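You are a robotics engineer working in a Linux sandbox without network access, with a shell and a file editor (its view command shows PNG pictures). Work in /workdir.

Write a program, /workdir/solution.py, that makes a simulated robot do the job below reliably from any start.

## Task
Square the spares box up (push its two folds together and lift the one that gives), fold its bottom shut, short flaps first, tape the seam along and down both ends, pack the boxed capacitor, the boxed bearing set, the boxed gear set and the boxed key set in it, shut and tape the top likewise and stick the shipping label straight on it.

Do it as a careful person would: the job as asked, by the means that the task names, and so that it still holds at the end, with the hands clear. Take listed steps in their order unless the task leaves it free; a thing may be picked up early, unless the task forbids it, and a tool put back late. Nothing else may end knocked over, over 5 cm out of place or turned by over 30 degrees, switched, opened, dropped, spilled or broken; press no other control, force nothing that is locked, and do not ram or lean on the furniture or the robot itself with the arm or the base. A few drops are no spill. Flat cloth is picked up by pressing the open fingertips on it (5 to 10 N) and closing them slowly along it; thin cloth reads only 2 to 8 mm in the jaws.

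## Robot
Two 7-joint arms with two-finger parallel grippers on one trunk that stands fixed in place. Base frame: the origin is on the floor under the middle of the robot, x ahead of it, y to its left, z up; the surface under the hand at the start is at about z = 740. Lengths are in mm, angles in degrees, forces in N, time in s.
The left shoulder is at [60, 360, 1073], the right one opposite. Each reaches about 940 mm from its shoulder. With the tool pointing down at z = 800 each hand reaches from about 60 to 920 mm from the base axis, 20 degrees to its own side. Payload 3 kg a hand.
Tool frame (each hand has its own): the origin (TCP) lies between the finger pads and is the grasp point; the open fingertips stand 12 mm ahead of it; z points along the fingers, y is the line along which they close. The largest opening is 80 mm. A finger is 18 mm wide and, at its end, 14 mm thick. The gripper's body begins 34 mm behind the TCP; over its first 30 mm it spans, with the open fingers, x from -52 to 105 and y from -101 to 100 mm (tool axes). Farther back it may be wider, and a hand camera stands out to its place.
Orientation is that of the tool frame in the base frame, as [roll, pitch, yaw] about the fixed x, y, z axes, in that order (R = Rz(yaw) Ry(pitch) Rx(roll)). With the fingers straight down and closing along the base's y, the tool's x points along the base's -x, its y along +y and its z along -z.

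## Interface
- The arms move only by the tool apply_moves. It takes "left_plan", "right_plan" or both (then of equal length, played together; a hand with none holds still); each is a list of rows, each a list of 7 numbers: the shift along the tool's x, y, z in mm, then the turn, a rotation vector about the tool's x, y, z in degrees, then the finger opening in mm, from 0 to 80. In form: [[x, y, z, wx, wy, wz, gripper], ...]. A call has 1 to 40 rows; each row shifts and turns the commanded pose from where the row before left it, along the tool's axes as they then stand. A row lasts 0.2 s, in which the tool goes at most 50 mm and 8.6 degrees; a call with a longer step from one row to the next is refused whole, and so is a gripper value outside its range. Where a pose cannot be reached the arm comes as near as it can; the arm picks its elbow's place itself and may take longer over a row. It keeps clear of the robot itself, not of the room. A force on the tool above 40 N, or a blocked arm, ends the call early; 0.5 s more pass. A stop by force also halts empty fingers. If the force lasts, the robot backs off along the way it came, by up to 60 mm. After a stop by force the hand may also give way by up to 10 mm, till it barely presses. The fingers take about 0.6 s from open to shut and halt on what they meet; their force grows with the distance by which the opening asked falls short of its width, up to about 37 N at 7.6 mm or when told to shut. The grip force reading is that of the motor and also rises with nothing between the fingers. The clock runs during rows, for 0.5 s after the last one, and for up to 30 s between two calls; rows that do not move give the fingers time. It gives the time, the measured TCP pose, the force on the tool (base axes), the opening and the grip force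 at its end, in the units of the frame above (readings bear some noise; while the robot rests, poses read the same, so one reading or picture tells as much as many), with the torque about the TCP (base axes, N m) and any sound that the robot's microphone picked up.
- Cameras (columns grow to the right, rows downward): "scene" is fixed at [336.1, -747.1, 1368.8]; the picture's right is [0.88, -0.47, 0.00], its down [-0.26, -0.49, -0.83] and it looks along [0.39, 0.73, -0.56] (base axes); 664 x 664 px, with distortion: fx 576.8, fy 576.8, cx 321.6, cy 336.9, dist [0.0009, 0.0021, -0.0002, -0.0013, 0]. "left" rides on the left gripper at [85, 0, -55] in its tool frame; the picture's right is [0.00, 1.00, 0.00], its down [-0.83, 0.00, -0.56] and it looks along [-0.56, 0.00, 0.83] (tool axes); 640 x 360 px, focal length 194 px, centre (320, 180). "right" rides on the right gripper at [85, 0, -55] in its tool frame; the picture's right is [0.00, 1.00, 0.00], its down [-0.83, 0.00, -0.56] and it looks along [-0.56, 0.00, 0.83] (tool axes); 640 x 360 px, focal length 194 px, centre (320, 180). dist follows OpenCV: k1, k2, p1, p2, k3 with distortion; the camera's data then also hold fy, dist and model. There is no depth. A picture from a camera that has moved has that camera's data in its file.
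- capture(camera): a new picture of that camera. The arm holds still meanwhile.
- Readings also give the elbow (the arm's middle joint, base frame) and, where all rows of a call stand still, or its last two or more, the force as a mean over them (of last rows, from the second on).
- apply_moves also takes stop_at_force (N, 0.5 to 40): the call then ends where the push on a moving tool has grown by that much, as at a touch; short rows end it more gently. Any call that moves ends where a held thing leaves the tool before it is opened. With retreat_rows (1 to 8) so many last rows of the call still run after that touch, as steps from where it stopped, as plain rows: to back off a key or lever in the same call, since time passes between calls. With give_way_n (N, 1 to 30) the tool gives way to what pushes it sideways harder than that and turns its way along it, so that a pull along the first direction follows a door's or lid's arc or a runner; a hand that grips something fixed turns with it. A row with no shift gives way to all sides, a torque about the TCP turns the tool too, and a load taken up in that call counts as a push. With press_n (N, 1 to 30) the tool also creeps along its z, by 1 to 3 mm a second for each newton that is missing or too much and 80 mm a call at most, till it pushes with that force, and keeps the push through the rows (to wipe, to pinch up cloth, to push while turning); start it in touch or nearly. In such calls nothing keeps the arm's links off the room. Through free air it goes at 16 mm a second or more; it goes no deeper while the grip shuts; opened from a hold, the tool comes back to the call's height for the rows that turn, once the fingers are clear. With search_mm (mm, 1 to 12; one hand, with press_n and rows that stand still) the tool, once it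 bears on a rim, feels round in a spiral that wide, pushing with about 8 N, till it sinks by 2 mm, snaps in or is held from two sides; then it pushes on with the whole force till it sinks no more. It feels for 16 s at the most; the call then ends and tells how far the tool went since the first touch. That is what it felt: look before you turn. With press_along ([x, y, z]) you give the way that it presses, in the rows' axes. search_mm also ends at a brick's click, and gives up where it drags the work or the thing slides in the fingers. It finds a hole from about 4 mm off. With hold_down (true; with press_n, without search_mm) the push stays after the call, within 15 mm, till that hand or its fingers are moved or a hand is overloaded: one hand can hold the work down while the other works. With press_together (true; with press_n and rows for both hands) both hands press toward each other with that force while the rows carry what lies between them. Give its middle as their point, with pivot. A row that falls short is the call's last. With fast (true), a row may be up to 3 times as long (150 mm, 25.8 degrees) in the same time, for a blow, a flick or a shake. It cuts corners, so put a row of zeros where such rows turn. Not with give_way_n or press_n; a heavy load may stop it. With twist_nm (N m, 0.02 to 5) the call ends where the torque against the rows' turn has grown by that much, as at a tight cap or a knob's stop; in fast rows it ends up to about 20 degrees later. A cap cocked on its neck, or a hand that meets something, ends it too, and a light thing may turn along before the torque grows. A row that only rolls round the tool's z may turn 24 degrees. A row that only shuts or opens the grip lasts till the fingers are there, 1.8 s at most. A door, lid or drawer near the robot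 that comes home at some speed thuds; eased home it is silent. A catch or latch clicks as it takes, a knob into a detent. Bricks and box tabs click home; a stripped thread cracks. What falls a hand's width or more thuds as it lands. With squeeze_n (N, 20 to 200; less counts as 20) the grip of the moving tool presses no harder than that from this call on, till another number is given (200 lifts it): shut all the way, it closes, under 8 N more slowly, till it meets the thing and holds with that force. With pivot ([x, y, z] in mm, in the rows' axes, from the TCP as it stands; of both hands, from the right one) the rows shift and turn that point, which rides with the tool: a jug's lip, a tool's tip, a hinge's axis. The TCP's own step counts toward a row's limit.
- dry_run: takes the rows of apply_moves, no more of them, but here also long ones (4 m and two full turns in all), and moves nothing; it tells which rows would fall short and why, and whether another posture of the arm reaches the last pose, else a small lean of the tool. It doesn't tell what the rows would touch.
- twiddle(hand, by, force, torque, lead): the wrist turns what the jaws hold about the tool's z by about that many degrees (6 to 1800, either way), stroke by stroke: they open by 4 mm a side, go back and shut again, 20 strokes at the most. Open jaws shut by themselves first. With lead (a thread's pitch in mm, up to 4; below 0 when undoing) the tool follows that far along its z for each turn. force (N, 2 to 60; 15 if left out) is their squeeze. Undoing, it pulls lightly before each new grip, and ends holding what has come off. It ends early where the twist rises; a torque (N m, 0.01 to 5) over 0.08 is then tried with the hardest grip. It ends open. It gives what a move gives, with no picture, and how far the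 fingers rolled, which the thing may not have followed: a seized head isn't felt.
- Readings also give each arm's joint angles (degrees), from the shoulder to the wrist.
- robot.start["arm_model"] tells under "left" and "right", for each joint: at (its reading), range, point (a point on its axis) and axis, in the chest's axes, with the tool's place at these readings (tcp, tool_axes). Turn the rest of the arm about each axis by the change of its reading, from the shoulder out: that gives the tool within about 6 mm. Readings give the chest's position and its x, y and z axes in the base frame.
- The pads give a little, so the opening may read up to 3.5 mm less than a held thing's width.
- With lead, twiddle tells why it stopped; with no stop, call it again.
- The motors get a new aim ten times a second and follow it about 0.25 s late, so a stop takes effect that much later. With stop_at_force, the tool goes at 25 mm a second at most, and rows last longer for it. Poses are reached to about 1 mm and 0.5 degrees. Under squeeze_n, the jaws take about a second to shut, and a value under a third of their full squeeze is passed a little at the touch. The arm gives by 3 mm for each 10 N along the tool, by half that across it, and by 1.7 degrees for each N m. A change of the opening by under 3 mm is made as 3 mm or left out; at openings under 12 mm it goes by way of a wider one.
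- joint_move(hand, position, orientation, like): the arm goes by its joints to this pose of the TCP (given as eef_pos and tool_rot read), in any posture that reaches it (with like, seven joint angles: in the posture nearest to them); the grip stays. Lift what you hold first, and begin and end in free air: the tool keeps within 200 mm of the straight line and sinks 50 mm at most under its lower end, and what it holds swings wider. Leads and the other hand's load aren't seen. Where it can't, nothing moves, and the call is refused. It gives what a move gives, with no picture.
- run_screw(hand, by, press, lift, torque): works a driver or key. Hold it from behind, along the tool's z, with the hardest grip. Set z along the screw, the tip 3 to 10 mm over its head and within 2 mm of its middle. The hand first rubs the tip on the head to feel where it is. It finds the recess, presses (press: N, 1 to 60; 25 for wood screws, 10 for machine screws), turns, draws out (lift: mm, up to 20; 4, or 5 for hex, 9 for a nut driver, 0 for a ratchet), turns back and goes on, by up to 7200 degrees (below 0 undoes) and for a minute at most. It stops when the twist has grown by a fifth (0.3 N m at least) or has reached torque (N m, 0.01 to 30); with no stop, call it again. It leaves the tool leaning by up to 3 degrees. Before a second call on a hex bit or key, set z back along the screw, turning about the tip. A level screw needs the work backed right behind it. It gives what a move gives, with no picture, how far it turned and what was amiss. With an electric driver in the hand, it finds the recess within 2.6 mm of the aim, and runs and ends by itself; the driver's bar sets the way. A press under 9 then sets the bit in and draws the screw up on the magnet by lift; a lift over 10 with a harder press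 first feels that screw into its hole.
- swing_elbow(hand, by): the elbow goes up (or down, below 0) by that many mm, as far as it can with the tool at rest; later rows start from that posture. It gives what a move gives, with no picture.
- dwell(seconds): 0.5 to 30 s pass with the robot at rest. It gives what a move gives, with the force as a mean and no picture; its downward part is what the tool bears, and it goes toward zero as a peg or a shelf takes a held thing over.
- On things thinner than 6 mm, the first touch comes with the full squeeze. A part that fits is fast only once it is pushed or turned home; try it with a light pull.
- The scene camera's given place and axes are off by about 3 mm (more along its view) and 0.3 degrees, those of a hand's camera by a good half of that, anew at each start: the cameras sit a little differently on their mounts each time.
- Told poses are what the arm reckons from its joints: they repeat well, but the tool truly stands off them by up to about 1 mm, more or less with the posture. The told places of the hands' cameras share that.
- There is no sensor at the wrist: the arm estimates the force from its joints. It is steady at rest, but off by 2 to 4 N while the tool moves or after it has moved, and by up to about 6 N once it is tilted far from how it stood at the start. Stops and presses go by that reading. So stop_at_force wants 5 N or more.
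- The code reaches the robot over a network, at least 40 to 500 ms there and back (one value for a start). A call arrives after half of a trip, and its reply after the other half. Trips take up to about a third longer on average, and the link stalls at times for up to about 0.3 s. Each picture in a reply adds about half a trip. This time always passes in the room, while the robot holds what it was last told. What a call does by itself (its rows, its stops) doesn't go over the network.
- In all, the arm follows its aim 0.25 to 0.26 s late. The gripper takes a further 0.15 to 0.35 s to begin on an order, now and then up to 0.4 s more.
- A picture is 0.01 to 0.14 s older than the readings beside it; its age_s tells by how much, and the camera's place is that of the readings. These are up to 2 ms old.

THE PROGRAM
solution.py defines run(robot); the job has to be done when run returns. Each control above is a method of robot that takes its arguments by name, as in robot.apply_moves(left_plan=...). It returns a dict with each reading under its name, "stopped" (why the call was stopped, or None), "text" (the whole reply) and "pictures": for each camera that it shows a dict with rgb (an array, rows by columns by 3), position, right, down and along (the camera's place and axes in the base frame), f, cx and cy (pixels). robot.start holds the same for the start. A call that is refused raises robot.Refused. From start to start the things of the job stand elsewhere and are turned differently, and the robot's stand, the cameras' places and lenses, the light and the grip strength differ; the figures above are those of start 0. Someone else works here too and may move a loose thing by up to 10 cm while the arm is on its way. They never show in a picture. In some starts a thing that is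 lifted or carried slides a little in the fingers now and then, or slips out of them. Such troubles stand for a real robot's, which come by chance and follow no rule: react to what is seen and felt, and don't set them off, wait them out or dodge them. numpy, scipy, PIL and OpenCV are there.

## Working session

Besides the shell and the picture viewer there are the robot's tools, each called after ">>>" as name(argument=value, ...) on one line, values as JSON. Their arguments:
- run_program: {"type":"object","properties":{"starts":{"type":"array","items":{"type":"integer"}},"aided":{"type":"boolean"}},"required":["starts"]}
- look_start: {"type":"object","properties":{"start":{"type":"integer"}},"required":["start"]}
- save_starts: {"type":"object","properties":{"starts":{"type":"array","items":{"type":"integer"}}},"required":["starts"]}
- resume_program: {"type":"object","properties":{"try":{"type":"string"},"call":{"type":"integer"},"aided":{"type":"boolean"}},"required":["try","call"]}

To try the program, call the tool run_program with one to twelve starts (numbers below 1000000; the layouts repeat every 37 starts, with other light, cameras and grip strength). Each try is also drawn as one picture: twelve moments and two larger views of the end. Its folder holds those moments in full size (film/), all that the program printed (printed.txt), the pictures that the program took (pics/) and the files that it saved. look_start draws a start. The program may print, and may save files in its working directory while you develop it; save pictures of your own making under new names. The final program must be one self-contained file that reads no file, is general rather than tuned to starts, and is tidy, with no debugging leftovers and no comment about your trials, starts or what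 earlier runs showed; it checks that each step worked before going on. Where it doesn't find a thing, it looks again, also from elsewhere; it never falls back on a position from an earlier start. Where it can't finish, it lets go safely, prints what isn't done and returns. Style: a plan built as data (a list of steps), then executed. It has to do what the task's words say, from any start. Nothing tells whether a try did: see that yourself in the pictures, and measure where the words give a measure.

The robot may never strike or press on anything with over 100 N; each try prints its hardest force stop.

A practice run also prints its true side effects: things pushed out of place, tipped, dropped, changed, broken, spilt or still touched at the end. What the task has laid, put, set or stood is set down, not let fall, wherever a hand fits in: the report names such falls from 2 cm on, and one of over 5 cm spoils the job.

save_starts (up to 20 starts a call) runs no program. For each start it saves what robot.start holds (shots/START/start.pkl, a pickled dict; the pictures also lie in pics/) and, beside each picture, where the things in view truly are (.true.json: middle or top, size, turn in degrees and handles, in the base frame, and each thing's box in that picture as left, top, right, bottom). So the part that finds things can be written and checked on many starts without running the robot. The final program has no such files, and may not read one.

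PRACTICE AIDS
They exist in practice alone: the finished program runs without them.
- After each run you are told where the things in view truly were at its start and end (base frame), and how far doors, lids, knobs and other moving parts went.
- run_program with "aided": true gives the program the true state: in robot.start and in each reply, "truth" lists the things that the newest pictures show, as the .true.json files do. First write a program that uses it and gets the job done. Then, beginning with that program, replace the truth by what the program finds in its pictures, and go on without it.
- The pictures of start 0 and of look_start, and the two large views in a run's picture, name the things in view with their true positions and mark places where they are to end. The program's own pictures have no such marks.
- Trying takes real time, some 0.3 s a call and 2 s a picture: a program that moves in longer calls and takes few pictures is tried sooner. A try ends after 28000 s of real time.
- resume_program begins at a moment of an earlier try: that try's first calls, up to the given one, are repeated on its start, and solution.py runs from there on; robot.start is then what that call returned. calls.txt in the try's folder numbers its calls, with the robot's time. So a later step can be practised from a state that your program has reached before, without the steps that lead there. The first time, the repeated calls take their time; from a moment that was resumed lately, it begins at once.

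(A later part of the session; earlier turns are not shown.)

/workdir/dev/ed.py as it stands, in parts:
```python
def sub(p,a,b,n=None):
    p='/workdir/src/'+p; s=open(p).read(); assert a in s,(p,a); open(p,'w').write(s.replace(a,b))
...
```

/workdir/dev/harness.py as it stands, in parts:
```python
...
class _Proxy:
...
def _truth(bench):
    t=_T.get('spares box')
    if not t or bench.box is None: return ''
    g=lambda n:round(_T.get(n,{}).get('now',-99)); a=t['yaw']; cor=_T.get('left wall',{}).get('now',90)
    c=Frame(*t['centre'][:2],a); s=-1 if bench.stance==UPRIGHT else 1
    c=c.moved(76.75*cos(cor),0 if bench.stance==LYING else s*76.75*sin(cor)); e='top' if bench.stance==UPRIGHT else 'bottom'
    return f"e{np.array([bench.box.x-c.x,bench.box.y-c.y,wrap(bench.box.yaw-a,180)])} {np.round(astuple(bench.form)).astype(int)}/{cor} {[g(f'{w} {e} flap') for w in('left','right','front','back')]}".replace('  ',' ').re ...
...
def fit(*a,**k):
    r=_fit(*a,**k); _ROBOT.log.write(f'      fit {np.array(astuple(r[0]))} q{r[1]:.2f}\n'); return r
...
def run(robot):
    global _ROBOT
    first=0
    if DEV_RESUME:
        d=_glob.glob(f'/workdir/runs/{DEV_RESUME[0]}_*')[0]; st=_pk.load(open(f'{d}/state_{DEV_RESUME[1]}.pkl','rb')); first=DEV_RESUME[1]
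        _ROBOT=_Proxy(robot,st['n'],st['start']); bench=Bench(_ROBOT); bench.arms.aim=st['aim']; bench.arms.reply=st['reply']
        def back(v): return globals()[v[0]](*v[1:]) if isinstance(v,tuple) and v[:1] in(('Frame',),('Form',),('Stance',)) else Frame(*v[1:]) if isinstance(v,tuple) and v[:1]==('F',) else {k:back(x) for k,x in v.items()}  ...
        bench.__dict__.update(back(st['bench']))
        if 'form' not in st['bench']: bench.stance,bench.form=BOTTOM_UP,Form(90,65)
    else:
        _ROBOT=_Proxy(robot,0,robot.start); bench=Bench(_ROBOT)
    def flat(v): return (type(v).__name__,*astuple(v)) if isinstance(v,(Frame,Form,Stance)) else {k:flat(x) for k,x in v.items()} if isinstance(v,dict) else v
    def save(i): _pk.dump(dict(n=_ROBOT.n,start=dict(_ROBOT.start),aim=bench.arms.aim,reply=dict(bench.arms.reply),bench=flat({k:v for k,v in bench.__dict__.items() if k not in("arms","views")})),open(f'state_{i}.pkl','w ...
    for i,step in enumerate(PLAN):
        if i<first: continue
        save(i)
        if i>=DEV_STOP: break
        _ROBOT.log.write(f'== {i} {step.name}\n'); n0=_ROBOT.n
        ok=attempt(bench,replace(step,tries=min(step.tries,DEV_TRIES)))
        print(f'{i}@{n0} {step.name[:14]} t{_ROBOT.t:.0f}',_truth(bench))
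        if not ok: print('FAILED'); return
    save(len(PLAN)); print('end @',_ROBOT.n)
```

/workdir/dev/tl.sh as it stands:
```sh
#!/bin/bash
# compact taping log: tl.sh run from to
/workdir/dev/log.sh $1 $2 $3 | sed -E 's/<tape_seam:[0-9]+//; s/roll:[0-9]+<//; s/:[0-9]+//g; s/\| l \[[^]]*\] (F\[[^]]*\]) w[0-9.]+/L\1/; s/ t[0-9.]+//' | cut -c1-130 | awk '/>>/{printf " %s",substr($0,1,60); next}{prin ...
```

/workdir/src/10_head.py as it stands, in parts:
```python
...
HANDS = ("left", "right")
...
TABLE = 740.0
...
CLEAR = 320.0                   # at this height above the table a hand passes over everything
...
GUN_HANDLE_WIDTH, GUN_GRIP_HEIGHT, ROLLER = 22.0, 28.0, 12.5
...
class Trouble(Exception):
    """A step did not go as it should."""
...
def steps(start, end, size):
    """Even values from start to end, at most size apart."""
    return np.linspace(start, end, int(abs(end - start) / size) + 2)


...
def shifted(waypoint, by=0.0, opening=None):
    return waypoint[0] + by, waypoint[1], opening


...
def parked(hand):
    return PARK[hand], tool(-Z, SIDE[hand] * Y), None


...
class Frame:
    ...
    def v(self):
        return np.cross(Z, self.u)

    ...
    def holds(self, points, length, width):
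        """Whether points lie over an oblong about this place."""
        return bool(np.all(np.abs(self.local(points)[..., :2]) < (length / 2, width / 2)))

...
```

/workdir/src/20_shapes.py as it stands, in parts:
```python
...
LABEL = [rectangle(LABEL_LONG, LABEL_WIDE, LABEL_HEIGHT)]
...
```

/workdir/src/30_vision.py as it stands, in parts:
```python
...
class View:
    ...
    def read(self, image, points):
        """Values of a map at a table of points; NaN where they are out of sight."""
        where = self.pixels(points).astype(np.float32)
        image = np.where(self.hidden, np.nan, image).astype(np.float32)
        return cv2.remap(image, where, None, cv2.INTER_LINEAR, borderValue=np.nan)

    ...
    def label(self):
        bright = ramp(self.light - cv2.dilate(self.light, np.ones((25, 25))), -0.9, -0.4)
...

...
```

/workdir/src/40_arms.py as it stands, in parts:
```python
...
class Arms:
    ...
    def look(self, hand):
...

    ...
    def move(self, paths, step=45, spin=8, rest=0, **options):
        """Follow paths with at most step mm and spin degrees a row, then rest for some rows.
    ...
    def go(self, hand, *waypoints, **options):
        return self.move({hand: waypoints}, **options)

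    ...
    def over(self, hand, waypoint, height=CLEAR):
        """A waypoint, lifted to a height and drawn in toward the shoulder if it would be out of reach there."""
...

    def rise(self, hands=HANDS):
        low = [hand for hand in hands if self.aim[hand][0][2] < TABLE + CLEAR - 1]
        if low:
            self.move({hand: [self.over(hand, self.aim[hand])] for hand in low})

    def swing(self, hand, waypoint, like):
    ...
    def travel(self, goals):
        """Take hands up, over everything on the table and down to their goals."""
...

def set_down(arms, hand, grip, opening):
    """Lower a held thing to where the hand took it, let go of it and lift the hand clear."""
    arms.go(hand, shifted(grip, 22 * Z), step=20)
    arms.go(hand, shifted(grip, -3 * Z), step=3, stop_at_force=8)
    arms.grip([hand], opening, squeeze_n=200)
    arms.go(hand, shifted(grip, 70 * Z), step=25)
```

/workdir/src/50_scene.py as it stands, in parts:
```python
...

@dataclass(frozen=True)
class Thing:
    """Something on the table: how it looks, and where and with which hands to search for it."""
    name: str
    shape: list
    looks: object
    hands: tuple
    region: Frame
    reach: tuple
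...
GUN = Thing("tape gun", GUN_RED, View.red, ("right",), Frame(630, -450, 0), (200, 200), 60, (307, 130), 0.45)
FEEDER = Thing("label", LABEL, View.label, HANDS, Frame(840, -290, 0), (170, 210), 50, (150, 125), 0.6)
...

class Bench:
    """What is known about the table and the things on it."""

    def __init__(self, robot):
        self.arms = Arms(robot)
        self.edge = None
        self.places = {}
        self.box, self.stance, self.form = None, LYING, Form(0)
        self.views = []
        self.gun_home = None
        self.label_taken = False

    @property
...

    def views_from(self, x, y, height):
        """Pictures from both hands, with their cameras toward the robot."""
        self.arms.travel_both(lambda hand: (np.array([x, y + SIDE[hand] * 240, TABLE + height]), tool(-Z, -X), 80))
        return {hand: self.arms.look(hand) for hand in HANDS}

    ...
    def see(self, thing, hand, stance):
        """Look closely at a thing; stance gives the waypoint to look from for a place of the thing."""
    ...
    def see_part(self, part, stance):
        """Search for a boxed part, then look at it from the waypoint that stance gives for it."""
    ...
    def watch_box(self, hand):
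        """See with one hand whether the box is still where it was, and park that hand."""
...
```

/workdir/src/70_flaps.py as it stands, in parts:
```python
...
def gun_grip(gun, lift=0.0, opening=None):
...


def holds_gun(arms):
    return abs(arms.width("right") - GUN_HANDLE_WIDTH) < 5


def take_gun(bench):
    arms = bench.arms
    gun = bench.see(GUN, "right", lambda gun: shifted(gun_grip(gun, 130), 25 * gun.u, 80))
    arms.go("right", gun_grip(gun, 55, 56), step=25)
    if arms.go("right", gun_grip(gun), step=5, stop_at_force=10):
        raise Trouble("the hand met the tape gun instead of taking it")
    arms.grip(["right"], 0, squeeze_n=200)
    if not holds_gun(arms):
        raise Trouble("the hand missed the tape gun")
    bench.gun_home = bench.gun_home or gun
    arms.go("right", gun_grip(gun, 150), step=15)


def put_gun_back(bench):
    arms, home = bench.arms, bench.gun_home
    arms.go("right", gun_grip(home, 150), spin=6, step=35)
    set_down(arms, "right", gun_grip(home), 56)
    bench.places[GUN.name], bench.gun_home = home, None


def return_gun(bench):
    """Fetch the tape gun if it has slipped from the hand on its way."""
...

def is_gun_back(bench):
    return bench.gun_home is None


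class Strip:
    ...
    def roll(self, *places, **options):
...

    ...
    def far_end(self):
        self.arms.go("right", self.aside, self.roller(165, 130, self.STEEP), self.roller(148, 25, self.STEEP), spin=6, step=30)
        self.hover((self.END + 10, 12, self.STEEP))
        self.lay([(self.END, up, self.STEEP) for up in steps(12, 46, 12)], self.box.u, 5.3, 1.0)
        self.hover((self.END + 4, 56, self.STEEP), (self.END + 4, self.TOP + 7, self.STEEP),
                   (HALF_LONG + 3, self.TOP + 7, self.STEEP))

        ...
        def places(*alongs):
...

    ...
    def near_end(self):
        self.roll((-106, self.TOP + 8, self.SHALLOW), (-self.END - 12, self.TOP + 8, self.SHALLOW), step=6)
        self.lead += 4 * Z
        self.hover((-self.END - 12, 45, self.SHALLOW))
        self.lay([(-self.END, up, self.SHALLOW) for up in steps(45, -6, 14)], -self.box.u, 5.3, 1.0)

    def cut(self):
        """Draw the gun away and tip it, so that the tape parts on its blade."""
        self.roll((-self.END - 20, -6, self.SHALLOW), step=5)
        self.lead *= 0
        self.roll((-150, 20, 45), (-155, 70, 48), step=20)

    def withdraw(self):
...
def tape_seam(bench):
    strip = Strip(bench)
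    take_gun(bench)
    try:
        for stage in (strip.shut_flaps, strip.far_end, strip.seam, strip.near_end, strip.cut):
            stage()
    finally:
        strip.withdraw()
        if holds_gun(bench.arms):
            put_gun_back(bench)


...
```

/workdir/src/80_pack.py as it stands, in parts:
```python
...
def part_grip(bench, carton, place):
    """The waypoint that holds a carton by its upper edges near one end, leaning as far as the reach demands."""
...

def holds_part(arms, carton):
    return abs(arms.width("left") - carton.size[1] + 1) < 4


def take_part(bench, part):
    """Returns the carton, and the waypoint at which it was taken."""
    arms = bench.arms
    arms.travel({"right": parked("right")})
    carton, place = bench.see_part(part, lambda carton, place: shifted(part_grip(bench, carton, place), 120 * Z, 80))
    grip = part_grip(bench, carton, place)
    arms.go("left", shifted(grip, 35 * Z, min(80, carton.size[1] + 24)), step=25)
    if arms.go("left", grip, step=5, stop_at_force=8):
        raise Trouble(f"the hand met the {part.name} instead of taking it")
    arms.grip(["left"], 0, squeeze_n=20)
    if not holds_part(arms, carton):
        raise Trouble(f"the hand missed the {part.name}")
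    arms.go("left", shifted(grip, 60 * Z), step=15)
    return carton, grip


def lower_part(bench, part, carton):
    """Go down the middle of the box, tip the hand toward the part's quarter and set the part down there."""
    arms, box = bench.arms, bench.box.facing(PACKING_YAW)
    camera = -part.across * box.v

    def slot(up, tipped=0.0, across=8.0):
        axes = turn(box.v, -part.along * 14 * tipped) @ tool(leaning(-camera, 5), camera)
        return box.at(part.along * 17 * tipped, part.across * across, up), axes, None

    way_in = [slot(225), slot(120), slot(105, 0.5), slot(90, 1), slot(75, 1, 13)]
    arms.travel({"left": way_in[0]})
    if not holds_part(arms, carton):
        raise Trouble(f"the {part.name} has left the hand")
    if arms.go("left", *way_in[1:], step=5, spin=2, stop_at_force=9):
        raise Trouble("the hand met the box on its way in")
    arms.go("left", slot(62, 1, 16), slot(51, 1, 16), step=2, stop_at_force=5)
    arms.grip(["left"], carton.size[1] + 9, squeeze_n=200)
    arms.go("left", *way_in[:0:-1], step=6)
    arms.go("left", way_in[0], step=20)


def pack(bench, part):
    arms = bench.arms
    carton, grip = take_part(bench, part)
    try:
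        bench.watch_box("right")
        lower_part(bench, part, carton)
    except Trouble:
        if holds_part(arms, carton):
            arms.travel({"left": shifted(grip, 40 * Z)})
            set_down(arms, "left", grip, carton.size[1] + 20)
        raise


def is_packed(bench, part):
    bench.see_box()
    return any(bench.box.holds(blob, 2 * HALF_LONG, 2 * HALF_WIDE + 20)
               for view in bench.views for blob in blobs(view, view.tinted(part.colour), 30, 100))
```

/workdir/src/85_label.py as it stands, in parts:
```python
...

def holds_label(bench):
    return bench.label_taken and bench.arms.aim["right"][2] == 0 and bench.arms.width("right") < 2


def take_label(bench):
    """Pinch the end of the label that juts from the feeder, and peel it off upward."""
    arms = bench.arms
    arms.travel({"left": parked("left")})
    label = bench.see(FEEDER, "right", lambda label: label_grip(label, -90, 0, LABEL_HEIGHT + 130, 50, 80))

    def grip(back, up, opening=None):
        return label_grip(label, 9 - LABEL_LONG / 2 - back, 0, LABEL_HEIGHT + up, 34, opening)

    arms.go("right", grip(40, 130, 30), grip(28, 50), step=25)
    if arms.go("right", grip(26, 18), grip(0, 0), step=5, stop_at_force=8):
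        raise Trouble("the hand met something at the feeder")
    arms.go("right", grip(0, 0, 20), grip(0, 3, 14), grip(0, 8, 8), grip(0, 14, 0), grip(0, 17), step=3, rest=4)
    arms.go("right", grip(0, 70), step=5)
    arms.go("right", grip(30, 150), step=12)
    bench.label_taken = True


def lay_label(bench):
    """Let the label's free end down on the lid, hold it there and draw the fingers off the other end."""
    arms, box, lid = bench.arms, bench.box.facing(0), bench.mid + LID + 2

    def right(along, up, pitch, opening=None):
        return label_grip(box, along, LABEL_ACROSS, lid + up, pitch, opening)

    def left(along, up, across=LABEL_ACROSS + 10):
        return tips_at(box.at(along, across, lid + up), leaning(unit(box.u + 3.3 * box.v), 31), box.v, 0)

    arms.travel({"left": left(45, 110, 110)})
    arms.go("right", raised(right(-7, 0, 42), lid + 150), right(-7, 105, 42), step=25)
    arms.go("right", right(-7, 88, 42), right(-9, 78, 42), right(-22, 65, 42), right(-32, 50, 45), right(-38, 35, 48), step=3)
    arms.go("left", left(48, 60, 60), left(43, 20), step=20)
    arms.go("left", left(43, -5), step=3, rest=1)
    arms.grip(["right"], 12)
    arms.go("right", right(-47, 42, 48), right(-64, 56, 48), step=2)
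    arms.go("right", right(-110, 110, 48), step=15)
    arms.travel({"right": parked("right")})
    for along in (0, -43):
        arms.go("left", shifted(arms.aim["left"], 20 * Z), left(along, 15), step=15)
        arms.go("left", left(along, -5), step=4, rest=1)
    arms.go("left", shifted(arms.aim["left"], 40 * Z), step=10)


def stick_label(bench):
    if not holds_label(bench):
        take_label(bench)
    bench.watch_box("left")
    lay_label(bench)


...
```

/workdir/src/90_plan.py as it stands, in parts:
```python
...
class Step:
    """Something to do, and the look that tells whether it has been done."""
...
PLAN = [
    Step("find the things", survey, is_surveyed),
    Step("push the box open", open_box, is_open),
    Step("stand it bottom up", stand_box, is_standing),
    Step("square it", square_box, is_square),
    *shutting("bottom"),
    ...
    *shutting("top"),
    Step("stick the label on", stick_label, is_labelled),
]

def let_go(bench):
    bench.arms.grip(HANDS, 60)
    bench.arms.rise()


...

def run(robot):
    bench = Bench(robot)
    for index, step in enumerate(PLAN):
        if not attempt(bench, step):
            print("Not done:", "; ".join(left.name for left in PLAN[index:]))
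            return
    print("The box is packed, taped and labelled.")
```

View /workdir/v/a.png

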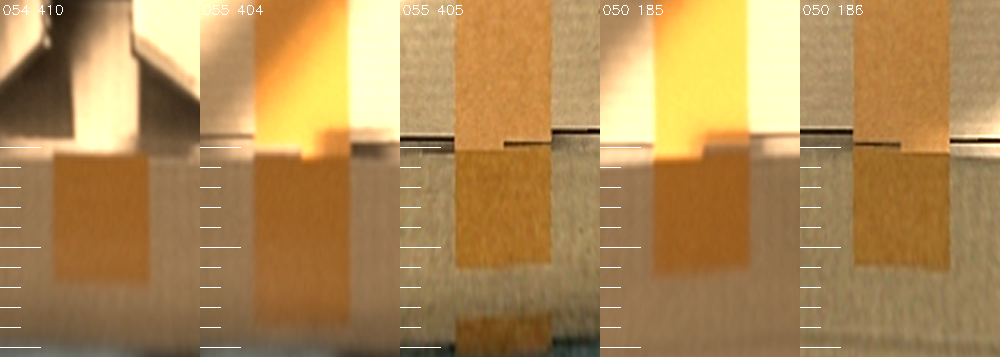

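```bash
cd /workdir && cat > /tmp/e.py <<'EOF'
from ed import *
sub('70_flaps.py','self.END + 10, 12, self.STEEP','self.END + 10, 9, self.STEEP')
sub('70_flaps.py','steps(12, 46, 12)','steps(9, 46, 13)')
sub('70_flaps.py','steps(45, -6, 14)','steps(45, 13, 12)')
sub('70_flaps.py','self.roll((-self.END - 20, -6, self.SHALLOW), step=5)','self.roll((-self.END - 20, 13, self.SHALLOW), step=5)')
sub('70_flaps.py','self.roll((-150, 20, 45), (-155, 70, 48), step=20)','self.roll((-150, 25, 45), (-155, 70, 48), step=20)')
cut('40_arms.py','def set_down',None,'')
sub('40_arms.py','''    def rise(self, hands=HANDS):
        low = [hand for hand in hands if self.aim[hand][0][2] < TABLE + CLEAR - 1]
        if low:
            self.move({hand: [self.over(hand, self.aim[hand])] for hand in low})
''','''    def rise(self, hands=HANDS, height=CLEAR):
        low = [hand for hand in hands if self.aim[hand][0][2] < TABLE + height - 1]
        if low:
            self.move({hand: [self.over(hand, self.aim[hand], height)] for hand in low})
''')
sub('50_scene.py','''        self.gun_home = None
        self.label_taken = False
''','''        self.gun_home = None
        self.loads = {}
''')
sub('50_scene.py','''class Bench:''','''@dataclass(frozen=True)
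class Load:
    """What a hand carries: how wide it is, and the waypoint at which it can be put back, if any."""
    width: float
    home: tuple = None


class Bench:''')
sub('50_scene.py','''    def views_from(self''','''    def holds(self, hand):
        return hand in self.loads and abs(self.arms.width(hand) + 1 - self.loads[hand].width) < 5

    def take(self, hand, name, grip, load, squeeze):
        """Lower the open hand to a waypoint and shut it on a thing."""
        if self.arms.go(hand, grip, step=5, stop_at_force=9):
            raise Trouble(f"the hand met the {name} instead of taking it")
        self.arms.grip([hand], 0, squeeze_n=squeeze)
        self.loads[hand] = load
        if not self.holds(hand):
            raise Trouble(f"the hand missed the {name}")

    def release(self, hand, gap):
        self.arms.grip([hand], min(80, self.loads[hand].width + gap), squeeze_n=200)
        del self.loads[hand]

    def put_back(self, hand):
        """Set what a hand carries down where it belongs, and lift the hand clear."""
        arms, home = self.arms, self.loads[hand].home
        arms.go(hand, shifted(home, 150 * Z), spin=6, step=35)
        arms.go(hand, shifted(home, 22 * Z), step=20)
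        arms.go(hand, shifted(home, -3 * Z), step=3, stop_at_force=8)
        self.release(hand, 30)
        arms.go(hand, shifted(home, 70 * Z), step=25)

    def views_from(self''')
cut('70_flaps.py','def holds_gun','def is_gun_back','''def take_gun(bench):
    gun = bench.see(GUN, "right", lambda gun: shifted(gun_grip(gun, 130), 25 * gun.u, 80))
    bench.gun_home = bench.gun_home or gun
    bench.arms.go("right", gun_grip(gun, 55, 56), step=25)
    bench.take("right", GUN.name, gun_grip(gun), Load(GUN_HANDLE_WIDTH, gun_grip(bench.gun_home)), 200)
    bench.arms.go("right", gun_grip(gun, 150), step=15)


def put_gun_back(bench):
    bench.put_back("right")
    bench.places[GUN.name], bench.gun_home = bench.gun_home, None


def return_gun(bench):
    """Fetch the tape gun if it has slipped from the hand on its way."""
    if bench.gun_home:
        take_gun(bench)
        put_gun_back(bench)


''')
sub('70_flaps.py','''        strip.withdraw()
        if holds_gun(bench.arms):
            put_gun_back(bench)
''','''        strip.withdraw()
    put_gun_back(bench)
''')
cut('80_pack.py','def holds_part','def lower_part','''def take_part(bench, part):
    arms = bench.arms
    carton, place = bench.see_part(part, lambda carton, place: shifted(part_grip(bench, carton, place), 120 * Z, 80))
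    grip, width = part_grip(bench, carton, place), carton.size[1]
    arms.go("left", shifted(grip, 35 * Z, min(80, width + 24)), step=25)
    bench.take("left", part.name, grip, Load(width, grip), 20)
    arms.go("left", shifted(grip, 60 * Z), step=15)


''')
sub('80_pack.py','def lower_part(bench, part, carton):','def lower_part(bench, part):')
sub('80_pack.py','if not holds_part(arms, carton):','if not bench.holds("left"):')
sub('80_pack.py','''    arms.grip(["left"], carton.size[1] + 9, squeeze_n=200)''','''    bench.release("left", 9)''')
cut('80_pack.py','def pack(','def is_packed','''def pack(bench, part):
    bench.arms.travel({"right": parked("right")})
    take_part(bench, part)
    bench.watch_box("right")
    lower_part(bench, part)


''')
cut('85_label.py','def holds_label','def take_label','')
sub('85_label.py','''    bench.label_taken = True
''','''    bench.loads["right"] = Load(1)


def is_label_taken(bench):
    view = bench.arms.look("right")
    _, quality = fit([(view, view.label())], LABEL, bench.places[FEEDER.name], (110, 110), 30, 8)
    return bench.holds("right") and quality < 0.7
''')
sub('85_label.py','''    arms.grip(["right"], 12)
''','''    bench.release("right", 11)
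''')
sub('85_label.py','''    if not holds_label(bench):
        take_label(bench)
    bench.watch_box("left")
    lay_label(bench)
''','''    if bench.holds("right"):
        bench.watch_box("left")
        lay_label(bench)
''')
sub('90_plan.py','''    Step("stick the label on",''','''    Step("peel the label off", take_label, is_label_taken),
    Step("stick the label on",''')
cut('90_plan.py','def let_go','def run(','''def get_clear(bench):
    """Draw the hands back after trouble. What they carry is put back; the label stays in the hand."""
    arms = bench.arms
    bench.loads = {hand: load for hand, load in bench.loads.items() if bench.holds(hand)}
    empty = [hand for hand in HANDS if hand not in bench.loads]
    arms.grip(empty, 66, squeeze_n=200)
    arms.move({hand: [shifted(arms.aim[hand], -30 * arms.aim[hand][1][:, 2])] for hand in empty}, step=15)
    arms.rise()
    for hand, load in list(bench.loads.items()):
        if load.home:
            arms.rise([hand], 400)
            arms.travel({hand: arms.over(hand, load.home, 400)})
            bench.put_back(hand)


def succeeds(name, deed):
    """Whether a deed goes without trouble and does not report failure."""
    try:
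        return deed() is not False
    except Trouble as trouble:
        print(f"{name}: {trouble}")
        return False


def attempt(bench, step):
    for _ in range(step.tries):
        if not succeeds(step.name, lambda: step.action(bench, *step.arguments)):
            if not any(succeeds(step.name, lambda: get_clear(bench)) for _ in range(3)):
                return False
        if succeeds(step.name, lambda: bool(step.check(bench, *step.arguments))):
            return True
    return False


''')
EOF
PYTHONPATH=dev python3 /tmp/e.py
python3 - <<'EOF'
p='/workdir/dev/harness.py'; s=open(p).read()
s=s.replace("""globals()[v[0]](*v[1:]) if isinstance(v,tuple) and v[:1] in(('Frame',),('Form',),('Stance',))""","""Load(*v[1:]) if isinstance(v,tuple) and v[:1]==('Load',) else globals()[v[0]](*v[1:]) if isinstance(v,tuple) and v[:1] in(('Frame',),('Form',),('Stance',))""")
s=s.replace("isinstance(v,(Frame,Form,Stance))","isinstance(v,(Frame,Form,Stance,Load))")
s=s.replace("""        print(f'{i}@{n0} {step.name[:14]} t{_ROBOT.t:.0f}',_truth(bench))
        if not ok: print('FAILED'); return
    save(len(PLAN)); print('end @',_ROBOT.n)""","""        L=f'{i}@{n0} {step.name[:14]} t{_ROBOT.t:.0f} '+_truth(bench); open('steps.txt','a').write(L+'\\n')
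        if not ok: print('FAILED',L); return
    save(len(PLAN)); print('end',L)""")
open(p,'w').write(s)
EOF
dev/build.sh dev 99 3
```

```text
(no output)
```

>>> run_program(starts=[4,31,15,18], aided=true)

```text
start 4: the program ran to its end; ended at 461 s after 211 calls; force stops 0; side effects: none; picture: runs/056_start4/film.png
truly, at the start (base frame, mm): spares box middle [537.0, 22.0, 742.0], turned -87.0 degrees; boxed capacitor middle [654.0, 286.0, 767.0], turned 37.0 degrees; spares box inside top [492.0, 19.0, 818.0], turned -87.0 degrees; boxed bearing set middle [736.0, 347.0, 766.0], turned 42.0 degrees; boxed gear set middle [589.0, 368.0, 769.0], turned 32.0 degrees; boxed key set middle [665.0, 437.0, 765.0], turned 48.0 degrees; shipping label middle [817.0, -300.0, 815.0], turned -72.0 degrees; spares box back bottom flap middle [456.0, -133.0, 751.0], turned to 0.0 degrees (shut 90.0, open 0.0); spares box back wall middle [545.0, -128.0, 751.0], turned to 178.0 degrees (shut 90.0, open 0.0); spares box front bottom flap middle [448.0, 17.0, 742.0], turned to 0.0 degrees (shut 90.0, open 0.0); spares box left bottom flap middle [450.0, 52.0, 748.0], turned to 0.0 degrees (shut 90.0, open 0.0); spares box left wall middle [535.0, 57.0, 748.0], turned to 2.0 degrees (shut 90.0, open 0.0); spares box right bottom flap middle [462.0, -168.0, 744.0], turned to -0.0 degrees (shut 90.0, open 0.0); spares box right wall middle [547.0, -163.0, 744.0], turned to 2.0 degrees (shut 90.0, open 0.0); spares box back top flap middle [633.0, -123.0, 751.0], turned to 0.0 degrees (shut 90.0, open 0.0); spares box front top flap middle [626.0, 26.0, 742.0], turned to 0.0 degrees (shut 90.0, open 0.0)
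truly, at the end (base frame, mm): spares box middle [554.0, -111.0, 866.0], turned 0.0 degrees; boxed capacitor middle [654.0, 286.0, 767.0], turned 37.0 degrees; spares box inside top [553.0, -35.0, 911.0], turned 0.0 degrees; boxed bearing set middle [736.0, 347.0, 766.0], turned 42.0 degrees; boxed gear set middle [589.0, 368.0, 769.0], turned 32.0 degrees; boxed key set middle [665.0, 437.0, 765.0], turned 48.0 degrees; shipping label middle [817.0, -300.0, 815.0], turned -72.0 degrees; spares box left bottom flap middle [479.0, -35.0, 913.0], turned to 90.0 degrees (shut 90.0, open 0.0); spares box front bottom flap middle [554.0, -73.0, 917.0], turned to 90.2 degrees (shut 90.0, open 0.0); spares box left wall middle [441.0, -35.0, 866.0], turned to 90.6 degrees (shut 90.0, open 0.0); spares box back bottom flap middle [551.0, 4.0, 917.0], turned to 90.3 degrees (shut 90.0, open 0.0); spares box back wall middle [551.0, 42.0, 866.0], turned to 89.4 degrees (shut 90.0, open 0.0); spares box right bottom flap middle [626.0, -35.0, 913.0], turned to 90.0 degrees (shut 90.0, open 0.0); spares box left top flap middle [441.0, -35.0, 782.0], turned to 0.0 degrees (shut 90.0, open 0.0); spares box front top flap middle [554.0, -111.0, 778.0], turned to 1.4 degrees (shut 90.0, open 0.0)
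truly, parts that move: spares box back bottom flap turns from 90 (shut) to 0 (open) degrees: 0 at the start, -8.5 to 90.3 on the way, 90.3 at the end; spares box back wall turns from 90 (shut) to 0 (open) degrees: 178 at the start, 45 to 178 on the way, 89.4 at the end; spares box front bottom flap turns from 90 (shut) to 0 (open) degrees: 0 at the start, -0.8 to 90.3 on the way, 90.2 at the end; spares box left bottom flap turns from 90 (shut) to 0 (open) degrees: 0 at the start, -1.7 to 114.5 on the way, 90 at the end; spares box left wall turns from 90 (shut) to 0 (open) degrees: 2 at the start, 2 to 135 on the way, 90.6 at the end; spares box right bottom flap turns from 90 (shut) to 0 (open) degrees: -0 at the start, -0.1 to 114.5 on the way, 90 at the end; spares box right wall turns from 90 (shut) to 0 (open) degrees: 2 at the start, 2 to 135 on the way, 90.6 at the end; spares box back top flap turns from 90 (shut) to 0 (open) degrees: 0 at the start, 0 to 3.9 on the way, 1.2 at the end
tape the bottom: the left and the right hand stopped (out of reach)
tape the bottom: the right hand stopped (stopped in row 37 (right hand): the held thing left the tool; the commanded pose is now the measured one)
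put the tape gun back: not found: tape gun
put the tape gun back: not found: tape gun
put the tape gun back: not found: tape gun
FAILED 9@161 put the tape g t460 e[-1.8 1.  0.1] [92 88 75 81]/90.6 [90 90 90 90]

start 31: the program ran to its end; ended at 19 s after 10 calls; force stops 0; side effects: none; picture: runs/056_start31/film.png
truly, at the start (base frame, mm): spares box middle [725.0, -170.0, 742.0], turned -90.0 degrees; boxed capacitor middle [841.0, 145.0, 767.0], turned 93.0 degrees; spares box inside top [680.0, -170.0, 818.0], turned -90.0 degrees; boxed bearing set middle [837.0, 247.0, 766.0], turned 98.0 degrees; boxed gear set middle [737.0, 137.0, 769.0], turned 88.0 degrees; boxed key set middle [722.0, 238.0, 765.0], turned 104.0 degrees; shipping label middle [949.0, -395.0, 815.0], turned -90.0 degrees; spares box back bottom flap middle [636.0, -320.0, 751.0], turned to 0.0 degrees (shut 90.0, open 0.0); spares box back wall middle [725.0, -320.0, 751.0], turned to 178.0 degrees (shut 90.0, open 0.0); picking board middle [782.0, 189.0, 746.0], turned 95.0 degrees; spares box front bottom flap middle [636.0, -170.0, 742.0], turned to 0.0 degrees (shut 90.0, open 0.0); spares box back top flap middle [814.0, -320.0, 751.0], turned to 0.0 degrees (shut 90.0, open 0.0); spares box left bottom flap middle [640.0, -135.0, 748.0], turned to 0.0 degrees (shut 90.0, open 0.0); red tape gun middle [736.0, -539.0, 769.0], turned 0.0 degrees; spares box left wall middle [725.0, -135.0, 748.0], turned to 2.0 degrees (shut 90.0, open 0.0); spares box front top flap middle [814.0, -170.0, 742.0], turned to 0.0 degrees (shut 90.0, open 0.0)
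truly, at the end (base frame, mm): spares box middle [725.0, -170.0, 742.0], turned -90.0 degrees; boxed capacitor middle [841.0, 145.0, 767.0], turned 93.0 degrees; spares box inside top [680.0, -170.0, 818.0], turned -90.0 degrees; boxed bearing set middle [837.0, 247.0, 766.0], turned 98.0 degrees; boxed gear set middle [737.0, 137.0, 769.0], turned 88.0 degrees; boxed key set middle [722.0, 238.0, 765.0], turned 104.0 degrees; shipping label middle [949.0, -395.0, 815.0], turned -90.0 degrees; spares box left bottom flap middle [640.0, -135.0, 748.0], turned to 0.0 degrees (shut 90.0, open 0.0); spares box left wall middle [725.0, -135.0, 748.0], turned to 2.0 degrees (shut 90.0, open 0.0); spares box front bottom flap middle [636.0, -170.0, 742.0], turned to 0.0 degrees (shut 90.0, open 0.0); spares box left top flap middle [810.0, -135.0, 748.0], turned to 0.0 degrees (shut 90.0, open 0.0); spares box back wall middle [725.0, -320.0, 751.0], turned to 178.0 degrees (shut 90.0, open 0.0); spares box right wall middle [725.0, -355.0, 744.0], turned to 2.0 degrees (shut 90.0, open 0.0); spares box back bottom flap middle [636.0, -320.0, 751.0], turned to 0.0 degrees (shut 90.0, open 0.0); spares box front top flap middle [814.0, -170.0, 742.0], turned to 0.0 degrees (shut 90.0, open 0.0); spares box back top flap middle [814.0, -320.0, 751.0], turned to 0.0 degrees (shut 90.0, open 0.0)
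truly, parts that move: spares box back bottom flap turns from 90 (shut) to 0 (open) degrees: 0 at the start, 0 to 0 on the way, 0 at the end; spares box back wall turns from 90 (shut) to 0 (open) degrees: 178 at the start, 178 to 178 on the way, 178 at the end; spares box front bottom flap turns from 90 (shut) to 0 (open) degrees: 0 at the start, 0 to 0 on the way, 0 at the end; spares box back top flap turns from 90 (shut) to 0 (open) degrees: 0 at the start, 0 to 0 on the way, 0 at the end; spares box left bottom flap turns from 90 (shut) to 0 (open) degrees: 0 at the start, 0 to 0 on the way, 0 at the end; spares box left wall turns from 90 (shut) to 0 (open) degrees: 2 at the start, 2 to 2 on the way, 2 at the end; spares box front top flap turns from 90 (shut) to 0 (open) degrees: 0 at the start, 0 to 0 on the way, 0 at the end; spares box left top flap turns from 90 (shut) to 0 (open) degrees: 0 at the start, 0 to 0 on the way, 0 at the end
push the box open: the left and the right hand stopped (out of reach)
push the box open: the left and the right hand stopped (out of reach)
push the box open: the left and the right hand stopped (out of reach)
push the box open: the left and the right hand stopped (out of reach)
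FAILED 1@3 push the box o t19

start 15: the program ran to its end; ended at 163 s after 71 calls; force stops 0; side effects: none; picture: runs/056_start15/film.png
truly, at the start (base frame, mm): spares box middle [548.0, 139.0, 742.0], turned -20.0 degrees; boxed capacitor middle [734.0, 396.0, 767.0], turned 110.0 degrees; spares box inside top [533.0, 98.0, 818.0], turned -20.0 degrees; boxed bearing set middle [700.0, 492.0, 766.0], turned 115.0 degrees; boxed gear set middle [636.0, 358.0, 769.0], turned 105.0 degrees; boxed key set middle [593.0, 450.0, 765.0], turned 121.0 degrees; shipping label middle [788.0, -138.0, 815.0], turned -104.0 degrees; spares box left bottom flap middle [486.0, 72.0, 748.0], turned to 0.0 degrees (shut 90.0, open 0.0); spares box front bottom flap middle [517.0, 56.0, 742.0], turned to 0.0 degrees (shut 90.0, open 0.0); picking board middle [664.0, 421.0, 746.0], turned 113.0 degrees; spares box back bottom flap middle [658.0, 4.0, 751.0], turned to 0.0 degrees (shut 90.0, open 0.0); spares box left wall middle [515.0, 152.0, 748.0], turned to 2.0 degrees (shut 90.0, open 0.0); spares box right bottom flap middle [692.0, -4.0, 744.0], turned to -0.0 degrees (shut 90.0, open 0.0); spares box left top flap middle [544.0, 231.0, 748.0], turned to 0.0 degrees (shut 90.0, open 0.0); spares box back wall middle [689.0, 88.0, 751.0], turned to 178.0 degrees (shut 90.0, open 0.0); spares box front top flap middle [579.0, 223.0, 742.0], turned to 0.0 degrees (shut 90.0, open 0.0)
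truly, at the end (base frame, mm): spares box middle [521.0, 70.0, 742.0], turned -90.0 degrees; boxed capacitor middle [734.0, 396.0, 767.0], turned 110.0 degrees; boxed bearing set middle [700.0, 492.0, 766.0], turned 115.0 degrees; boxed gear set middle [636.0, 358.0, 769.0], turned 105.0 degrees; boxed key set middle [593.0, 450.0, 765.0], turned 121.0 degrees; shipping label middle [788.0, -138.0, 815.0], turned -104.0 degrees; spares box back wall middle [521.0, -18.0, 866.0], turned to 126.4 degrees (shut 90.0, open 0.0); spares box back bottom flap middle [432.0, -19.0, 866.0], turned to 0.4 degrees (shut 90.0, open 0.0); spares box back top flap middle [610.0, -18.0, 866.0], turned to 0.0 degrees (shut 90.0, open 0.0); spares box left wall middle [521.0, 138.0, 805.0], turned to 53.6 degrees (shut 90.0, open 0.0); spares box right wall middle [521.0, -86.0, 803.0], turned to 53.6 degrees (shut 90.0, open 0.0); spares box left bottom flap middle [436.0, 137.0, 805.0], turned to 0.0 degrees (shut 90.0, open 0.0); spares box right bottom flap middle [436.0, -86.0, 803.0], turned to -0.0 degrees (shut 90.0, open 0.0); spares box left top flap middle [605.0, 138.0, 805.0], turned to 0.3 degrees (shut 90.0, open 0.0); spares box right top flap middle [606.0, -85.0, 803.0], turned to -0.0 degrees (shut 90.0, open 0.0); spares box front bottom flap middle [432.0, 70.0, 742.0], turned to 0.1 degrees (shut 90.0, open 0.0)
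truly, parts that move: spares box left bottom flap turns from 90 (shut) to 0 (open) degrees: 0 at the start, 0 to 0 on the way, 0 at the end; spares box front bottom flap turns from 90 (shut) to 0 (open) degrees: 0 at the start, 0 to 0.1 on the way, 0.1 at the end; spares box back bottom flap turns from 90 (shut) to 0 (open) degrees: 0 at the start, 0 to 0.5 on the way, 0.4 at the end; spares box left wall turns from 90 (shut) to 0 (open) degrees: 2 at the start, 2 to 129.7 on the way, 53.6 at the end; spares box right bottom flap turns from 90 (shut) to 0 (open) degrees: -0 at the start, -0.1 to -0 on the way, -0 at the end; spares box left top flap turns from 90 (shut) to 0 (open) degrees: 0 at the start, 0 to 0.4 on the way, 0.3 at the end; spares box back wall turns from 90 (shut) to 0 (open) degrees: 178 at the start, 50.3 to 178 on the way, 126.4 at the end; spares box front top flap turns from 90 (shut) to 0 (open) degrees: 0 at the start, 0 to 0 on the way, 0 at the end
stand it bottom up: the left and the right hand stopped (out of reach)
stand it bottom up: the box is not where, or not as, it should be
   refused joint_move it found no way there; nothing moved
stand it bottom up: the left hand does not hold its flap
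stand it bottom up: the box is not where, or not as, it should be
   refused joint_move it found no way there; nothing moved
stand it bottom up: the left hand does not hold its flap
stand it bottom up: the box is not where, or not as, it should be
FAILED 2@34 stand it botto t162

start 18: the program ran to its end; ended at 650 s after 277 calls; force stops 0; side effects: none; picture: runs/056_start18/film.png
truly, at the start (base frame, mm): spares box middle [583.0, -135.0, 742.0], turned -96.0 degrees; boxed capacitor middle [724.0, 195.0, 767.0], turned -167.0 degrees; spares box inside top [538.0, -131.0, 818.0], turned -96.0 degrees; boxed bearing set middle [624.0, 172.0, 766.0], turned -162.0 degrees; boxed gear set middle [750.0, 93.0, 769.0], turned -172.0 degrees; boxed key set middle [653.0, 61.0, 765.0], turned -155.0 degrees; shipping label middle [797.0, -350.0, 815.0], turned -95.0 degrees; spares box back wall middle [567.0, -285.0, 751.0], turned to 178.0 degrees (shut 90.0, open 0.0); spares box right wall middle [564.0, -320.0, 744.0], turned to 2.0 degrees (shut 90.0, open 0.0); spares box back bottom flap middle [479.0, -275.0, 751.0], turned to 0.0 degrees (shut 90.0, open 0.0); spares box right bottom flap middle [479.0, -311.0, 744.0], turned to -0.0 degrees (shut 90.0, open 0.0); spares box back top flap middle [656.0, -294.0, 751.0], turned to 0.0 degrees (shut 90.0, open 0.0); spares box right top flap middle [648.0, -328.0, 744.0], turned to -0.0 degrees (shut 90.0, open 0.0); red tape gun middle [571.0, -505.0, 769.0], turned -11.0 degrees; spares box front bottom flap middle [494.0, -126.0, 742.0], turned to 0.0 degrees (shut 90.0, open 0.0); picking board middle [690.0, 129.0, 746.0], turned -164.0 degrees
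truly, at the end (base frame, mm): spares box middle [553.0, -293.0, 866.0], turned 1.0 degrees; boxed capacitor middle [724.0, 195.0, 767.0], turned -167.0 degrees; spares box inside top [552.0, -217.0, 911.0], turned 1.0 degrees; boxed bearing set middle [624.0, 172.0, 766.0], turned -162.0 degrees; boxed gear set middle [750.0, 93.0, 769.0], turned -172.0 degrees; boxed key set middle [653.0, 61.0, 765.0], turned -155.0 degrees; shipping label middle [797.0, -350.0, 815.0], turned -95.0 degrees; spares box front bottom flap middle [553.0, -255.0, 917.0], turned to 90.0 degrees (shut 90.0, open 0.0); spares box right bottom flap middle [626.0, -215.0, 913.0], turned to 89.7 degrees (shut 90.0, open 0.0); spares box back bottom flap middle [552.0, -178.0, 917.0], turned to 90.1 degrees (shut 90.0, open 0.0); spares box left bottom flap middle [479.0, -218.0, 913.0], turned to 89.7 degrees (shut 90.0, open 0.0); spares box back wall middle [551.0, -140.0, 866.0], turned to 90.3 degrees (shut 90.0, open 0.0); spares box right wall middle [664.0, -214.0, 866.0], turned to 89.7 degrees (shut 90.0, open 0.0); spares box left wall middle [440.0, -219.0, 866.0], turned to 89.7 degrees (shut 90.0, open 0.0); spares box front top flap middle [553.0, -292.0, 778.0], turned to 1.4 degrees (shut 90.0, open 0.0); spares box back top flap middle [551.0, -140.0, 778.0], turned to 0.4 degrees (shut 90.0, open 0.0)
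truly, parts that move: spares box back wall turns from 90 (shut) to 0 (open) degrees: 178 at the start, 46 to 178 on the way, 90.3 at the end; spares box right wall turns from 90 (shut) to 0 (open) degrees: 2 at the start, 2 to 134 on the way, 89.7 at the end; spares box back bottom flap turns from 90 (shut) to 0 (open) degrees: 0 at the start, -9.1 to 90.1 on the way, 90.1 at the end; spares box right bottom flap turns from 90 (shut) to 0 (open) degrees: -0 at the start, -1.9 to 114.5 on the way, 89.7 at the end; spares box back top flap turns from 90 (shut) to 0 (open) degrees: 0 at the start, -1.4 to 2.7 on the way, 0.4 at the end; spares box right top flap turns from 90 (shut) to 0 (open) degrees: -0 at the start, -0 to -0 on the way, 0 at the end; spares box front bottom flap turns from 90 (shut) to 0 (open) degrees: 0 at the start, -0.3 to 90.3 on the way, 90 at the end; spares box left bottom flap turns from 90 (shut) to 0 (open) degrees: 0 at the start, -2.4 to 114.7 on the way, 89.7 at the end
tape the bottom: the right hand stopped (out of reach)
tape the bottom: the left and the right hand stopped (out of reach)
tape the bottom: the right hand stopped (stopped in row 3 (right hand): the arm was blocked; the commanded pose is now the measured one)
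tape the bottom: the left and the right hand stopped (out of reach)
tape the bottom: the right hand stopped (stopped in row 2 (right hand): the arm was blocked; the commanded pose is now the measured one)
tape the bottom: the left and the right hand stopped (out of reach)
FAILED 8@83 tape the botto t650 e[ 0.2 -0.6 0.7] [90 90 86 80]/89.7 [90 90 90 90]
```

```bash
cd /workdir; for s in 4 31 15 18; do echo "## $s"; grep -B1 -E ">> .*(reach|blocked|held thing)|REFUSED" runs/056_start$s/log.txt | grep -v '^--' | sed -E 's/:[0-9]+//g; s/ +/ /g; s/F\[[^]]*\]//g; s/approached as far as the arm can//' | cut -c1-210 | awk '!seen[substr($0,6,60)]++' | head -12; done
```

```text
## 4
139 t339.2 apply_moves travel<travel_both<is_taped | l [ 436.2 12.5 1074.2]  w80.1 | r [ 657.4 -74.5 1071.4]  w80.1
 >> left hand out of reach, : row 10 (row 10: the arm would meet the other arm; short by 6.0 mm and 3.0 degrees)
 >> heard: thud
 >> stopped in row 37 (right hand): the held thing left the tool; the commanded pose is now the measured one
## 31
4 t11.2 apply_moves travel<views_of<see_flat_box | l [ 683.1 -110.4 1058.8]  w79.9 | r [ 701.2 -374.8 1059.8]  w79.9
 >> left hand out of reach, : row 15 (row 15: the arm is stretched; short by 23.0 mm and 0.0 degrees)
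6 t14.2 apply_moves get_clear<succeeds<<genexpr> | l [ 681.5 -109.3 1065.8]  w66.1 | r [ 701.2 -374.6 1074.8]  w66.1
 >> left hand out of reach, : row 1 (row 1: the arm is stretched; short by 8.0 mm and 0.0 degrees)
8 t16.8 apply_moves get_clear<succeeds<<genexpr> | l [ 679.7 -107.4 1073.5]  w66.1 | r [ 700.9 -374.4 1090.1]  w66.1
10 t19.2 apply_moves get_clear<succeeds<<genexpr> | l [ 678.5 -107.1 1079.5]  w66.1 | r [ 701.5 -374.6 1104.2]  w66.1
## 15
36 t90.2 apply_moves travel<stand_box<succeeds | l [ 354.1 74.2 1039.5]  w45.0 | r [ 440.6 -330.8 1099.6]  w80.0
 >> left hand out of reach, : row 8 (row 8: the arm would meet the robot's body; short by 21.0 mm and 0.0 degrees)
 fit refined [525.4 77.6 -83.5] [84.7 34.7 -5.5 16.8] q0.23
REFUSED joint_move it found no way there; nothing moved
 fit refined [531.3 78.6 -80.3] [82.2 34.3 8.4 18.1] q0.24
## 18
124 t307.0 apply_moves roll<near_end<tape_seam | l [ 569.3 -153.3 933.9]  w70.0 | r [ 293.1 -219.3 1067.9]  w22.1
 >> right hand out of reach, : row 8 (row 8: joint 4 at its end (1 is at the shoulder); short by 5.0 mm and 0.0 degrees)
140 t345.1 apply_moves travel<travel_both<is_taped | l [ 482.4 -129.4 1092.6]  w79.9 | r [ 596.8 -293.5 1089.5]  w79.9
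 >> left hand out of reach, : row 6 (row 6: the arm would meet the other arm; short by 13.0 mm and 7.0 degrees)
 >> heard: snap
 >> stopped in row 3 (right hand): the arm was blocked; the commanded pose is now the measured one
208 t498.3 apply_moves travel<travel_both<is_taped | l [ 478.6 -134.1 1095.4]  w79.9 | r [ 598.4 -293.5 1088.2]  w79.9
 >> the right forearm leant on something, up to 25 N
 >> stopped in row 2 (right hand): the arm was blocked; the commanded pose is now the measured one
277 t650.4 apply_moves travel<travel_both<is_taped | l [ 479.1 -135.1 1096.2]  w79.9 | r [ 599.7 -294.6 1088.7]  w79.9
```

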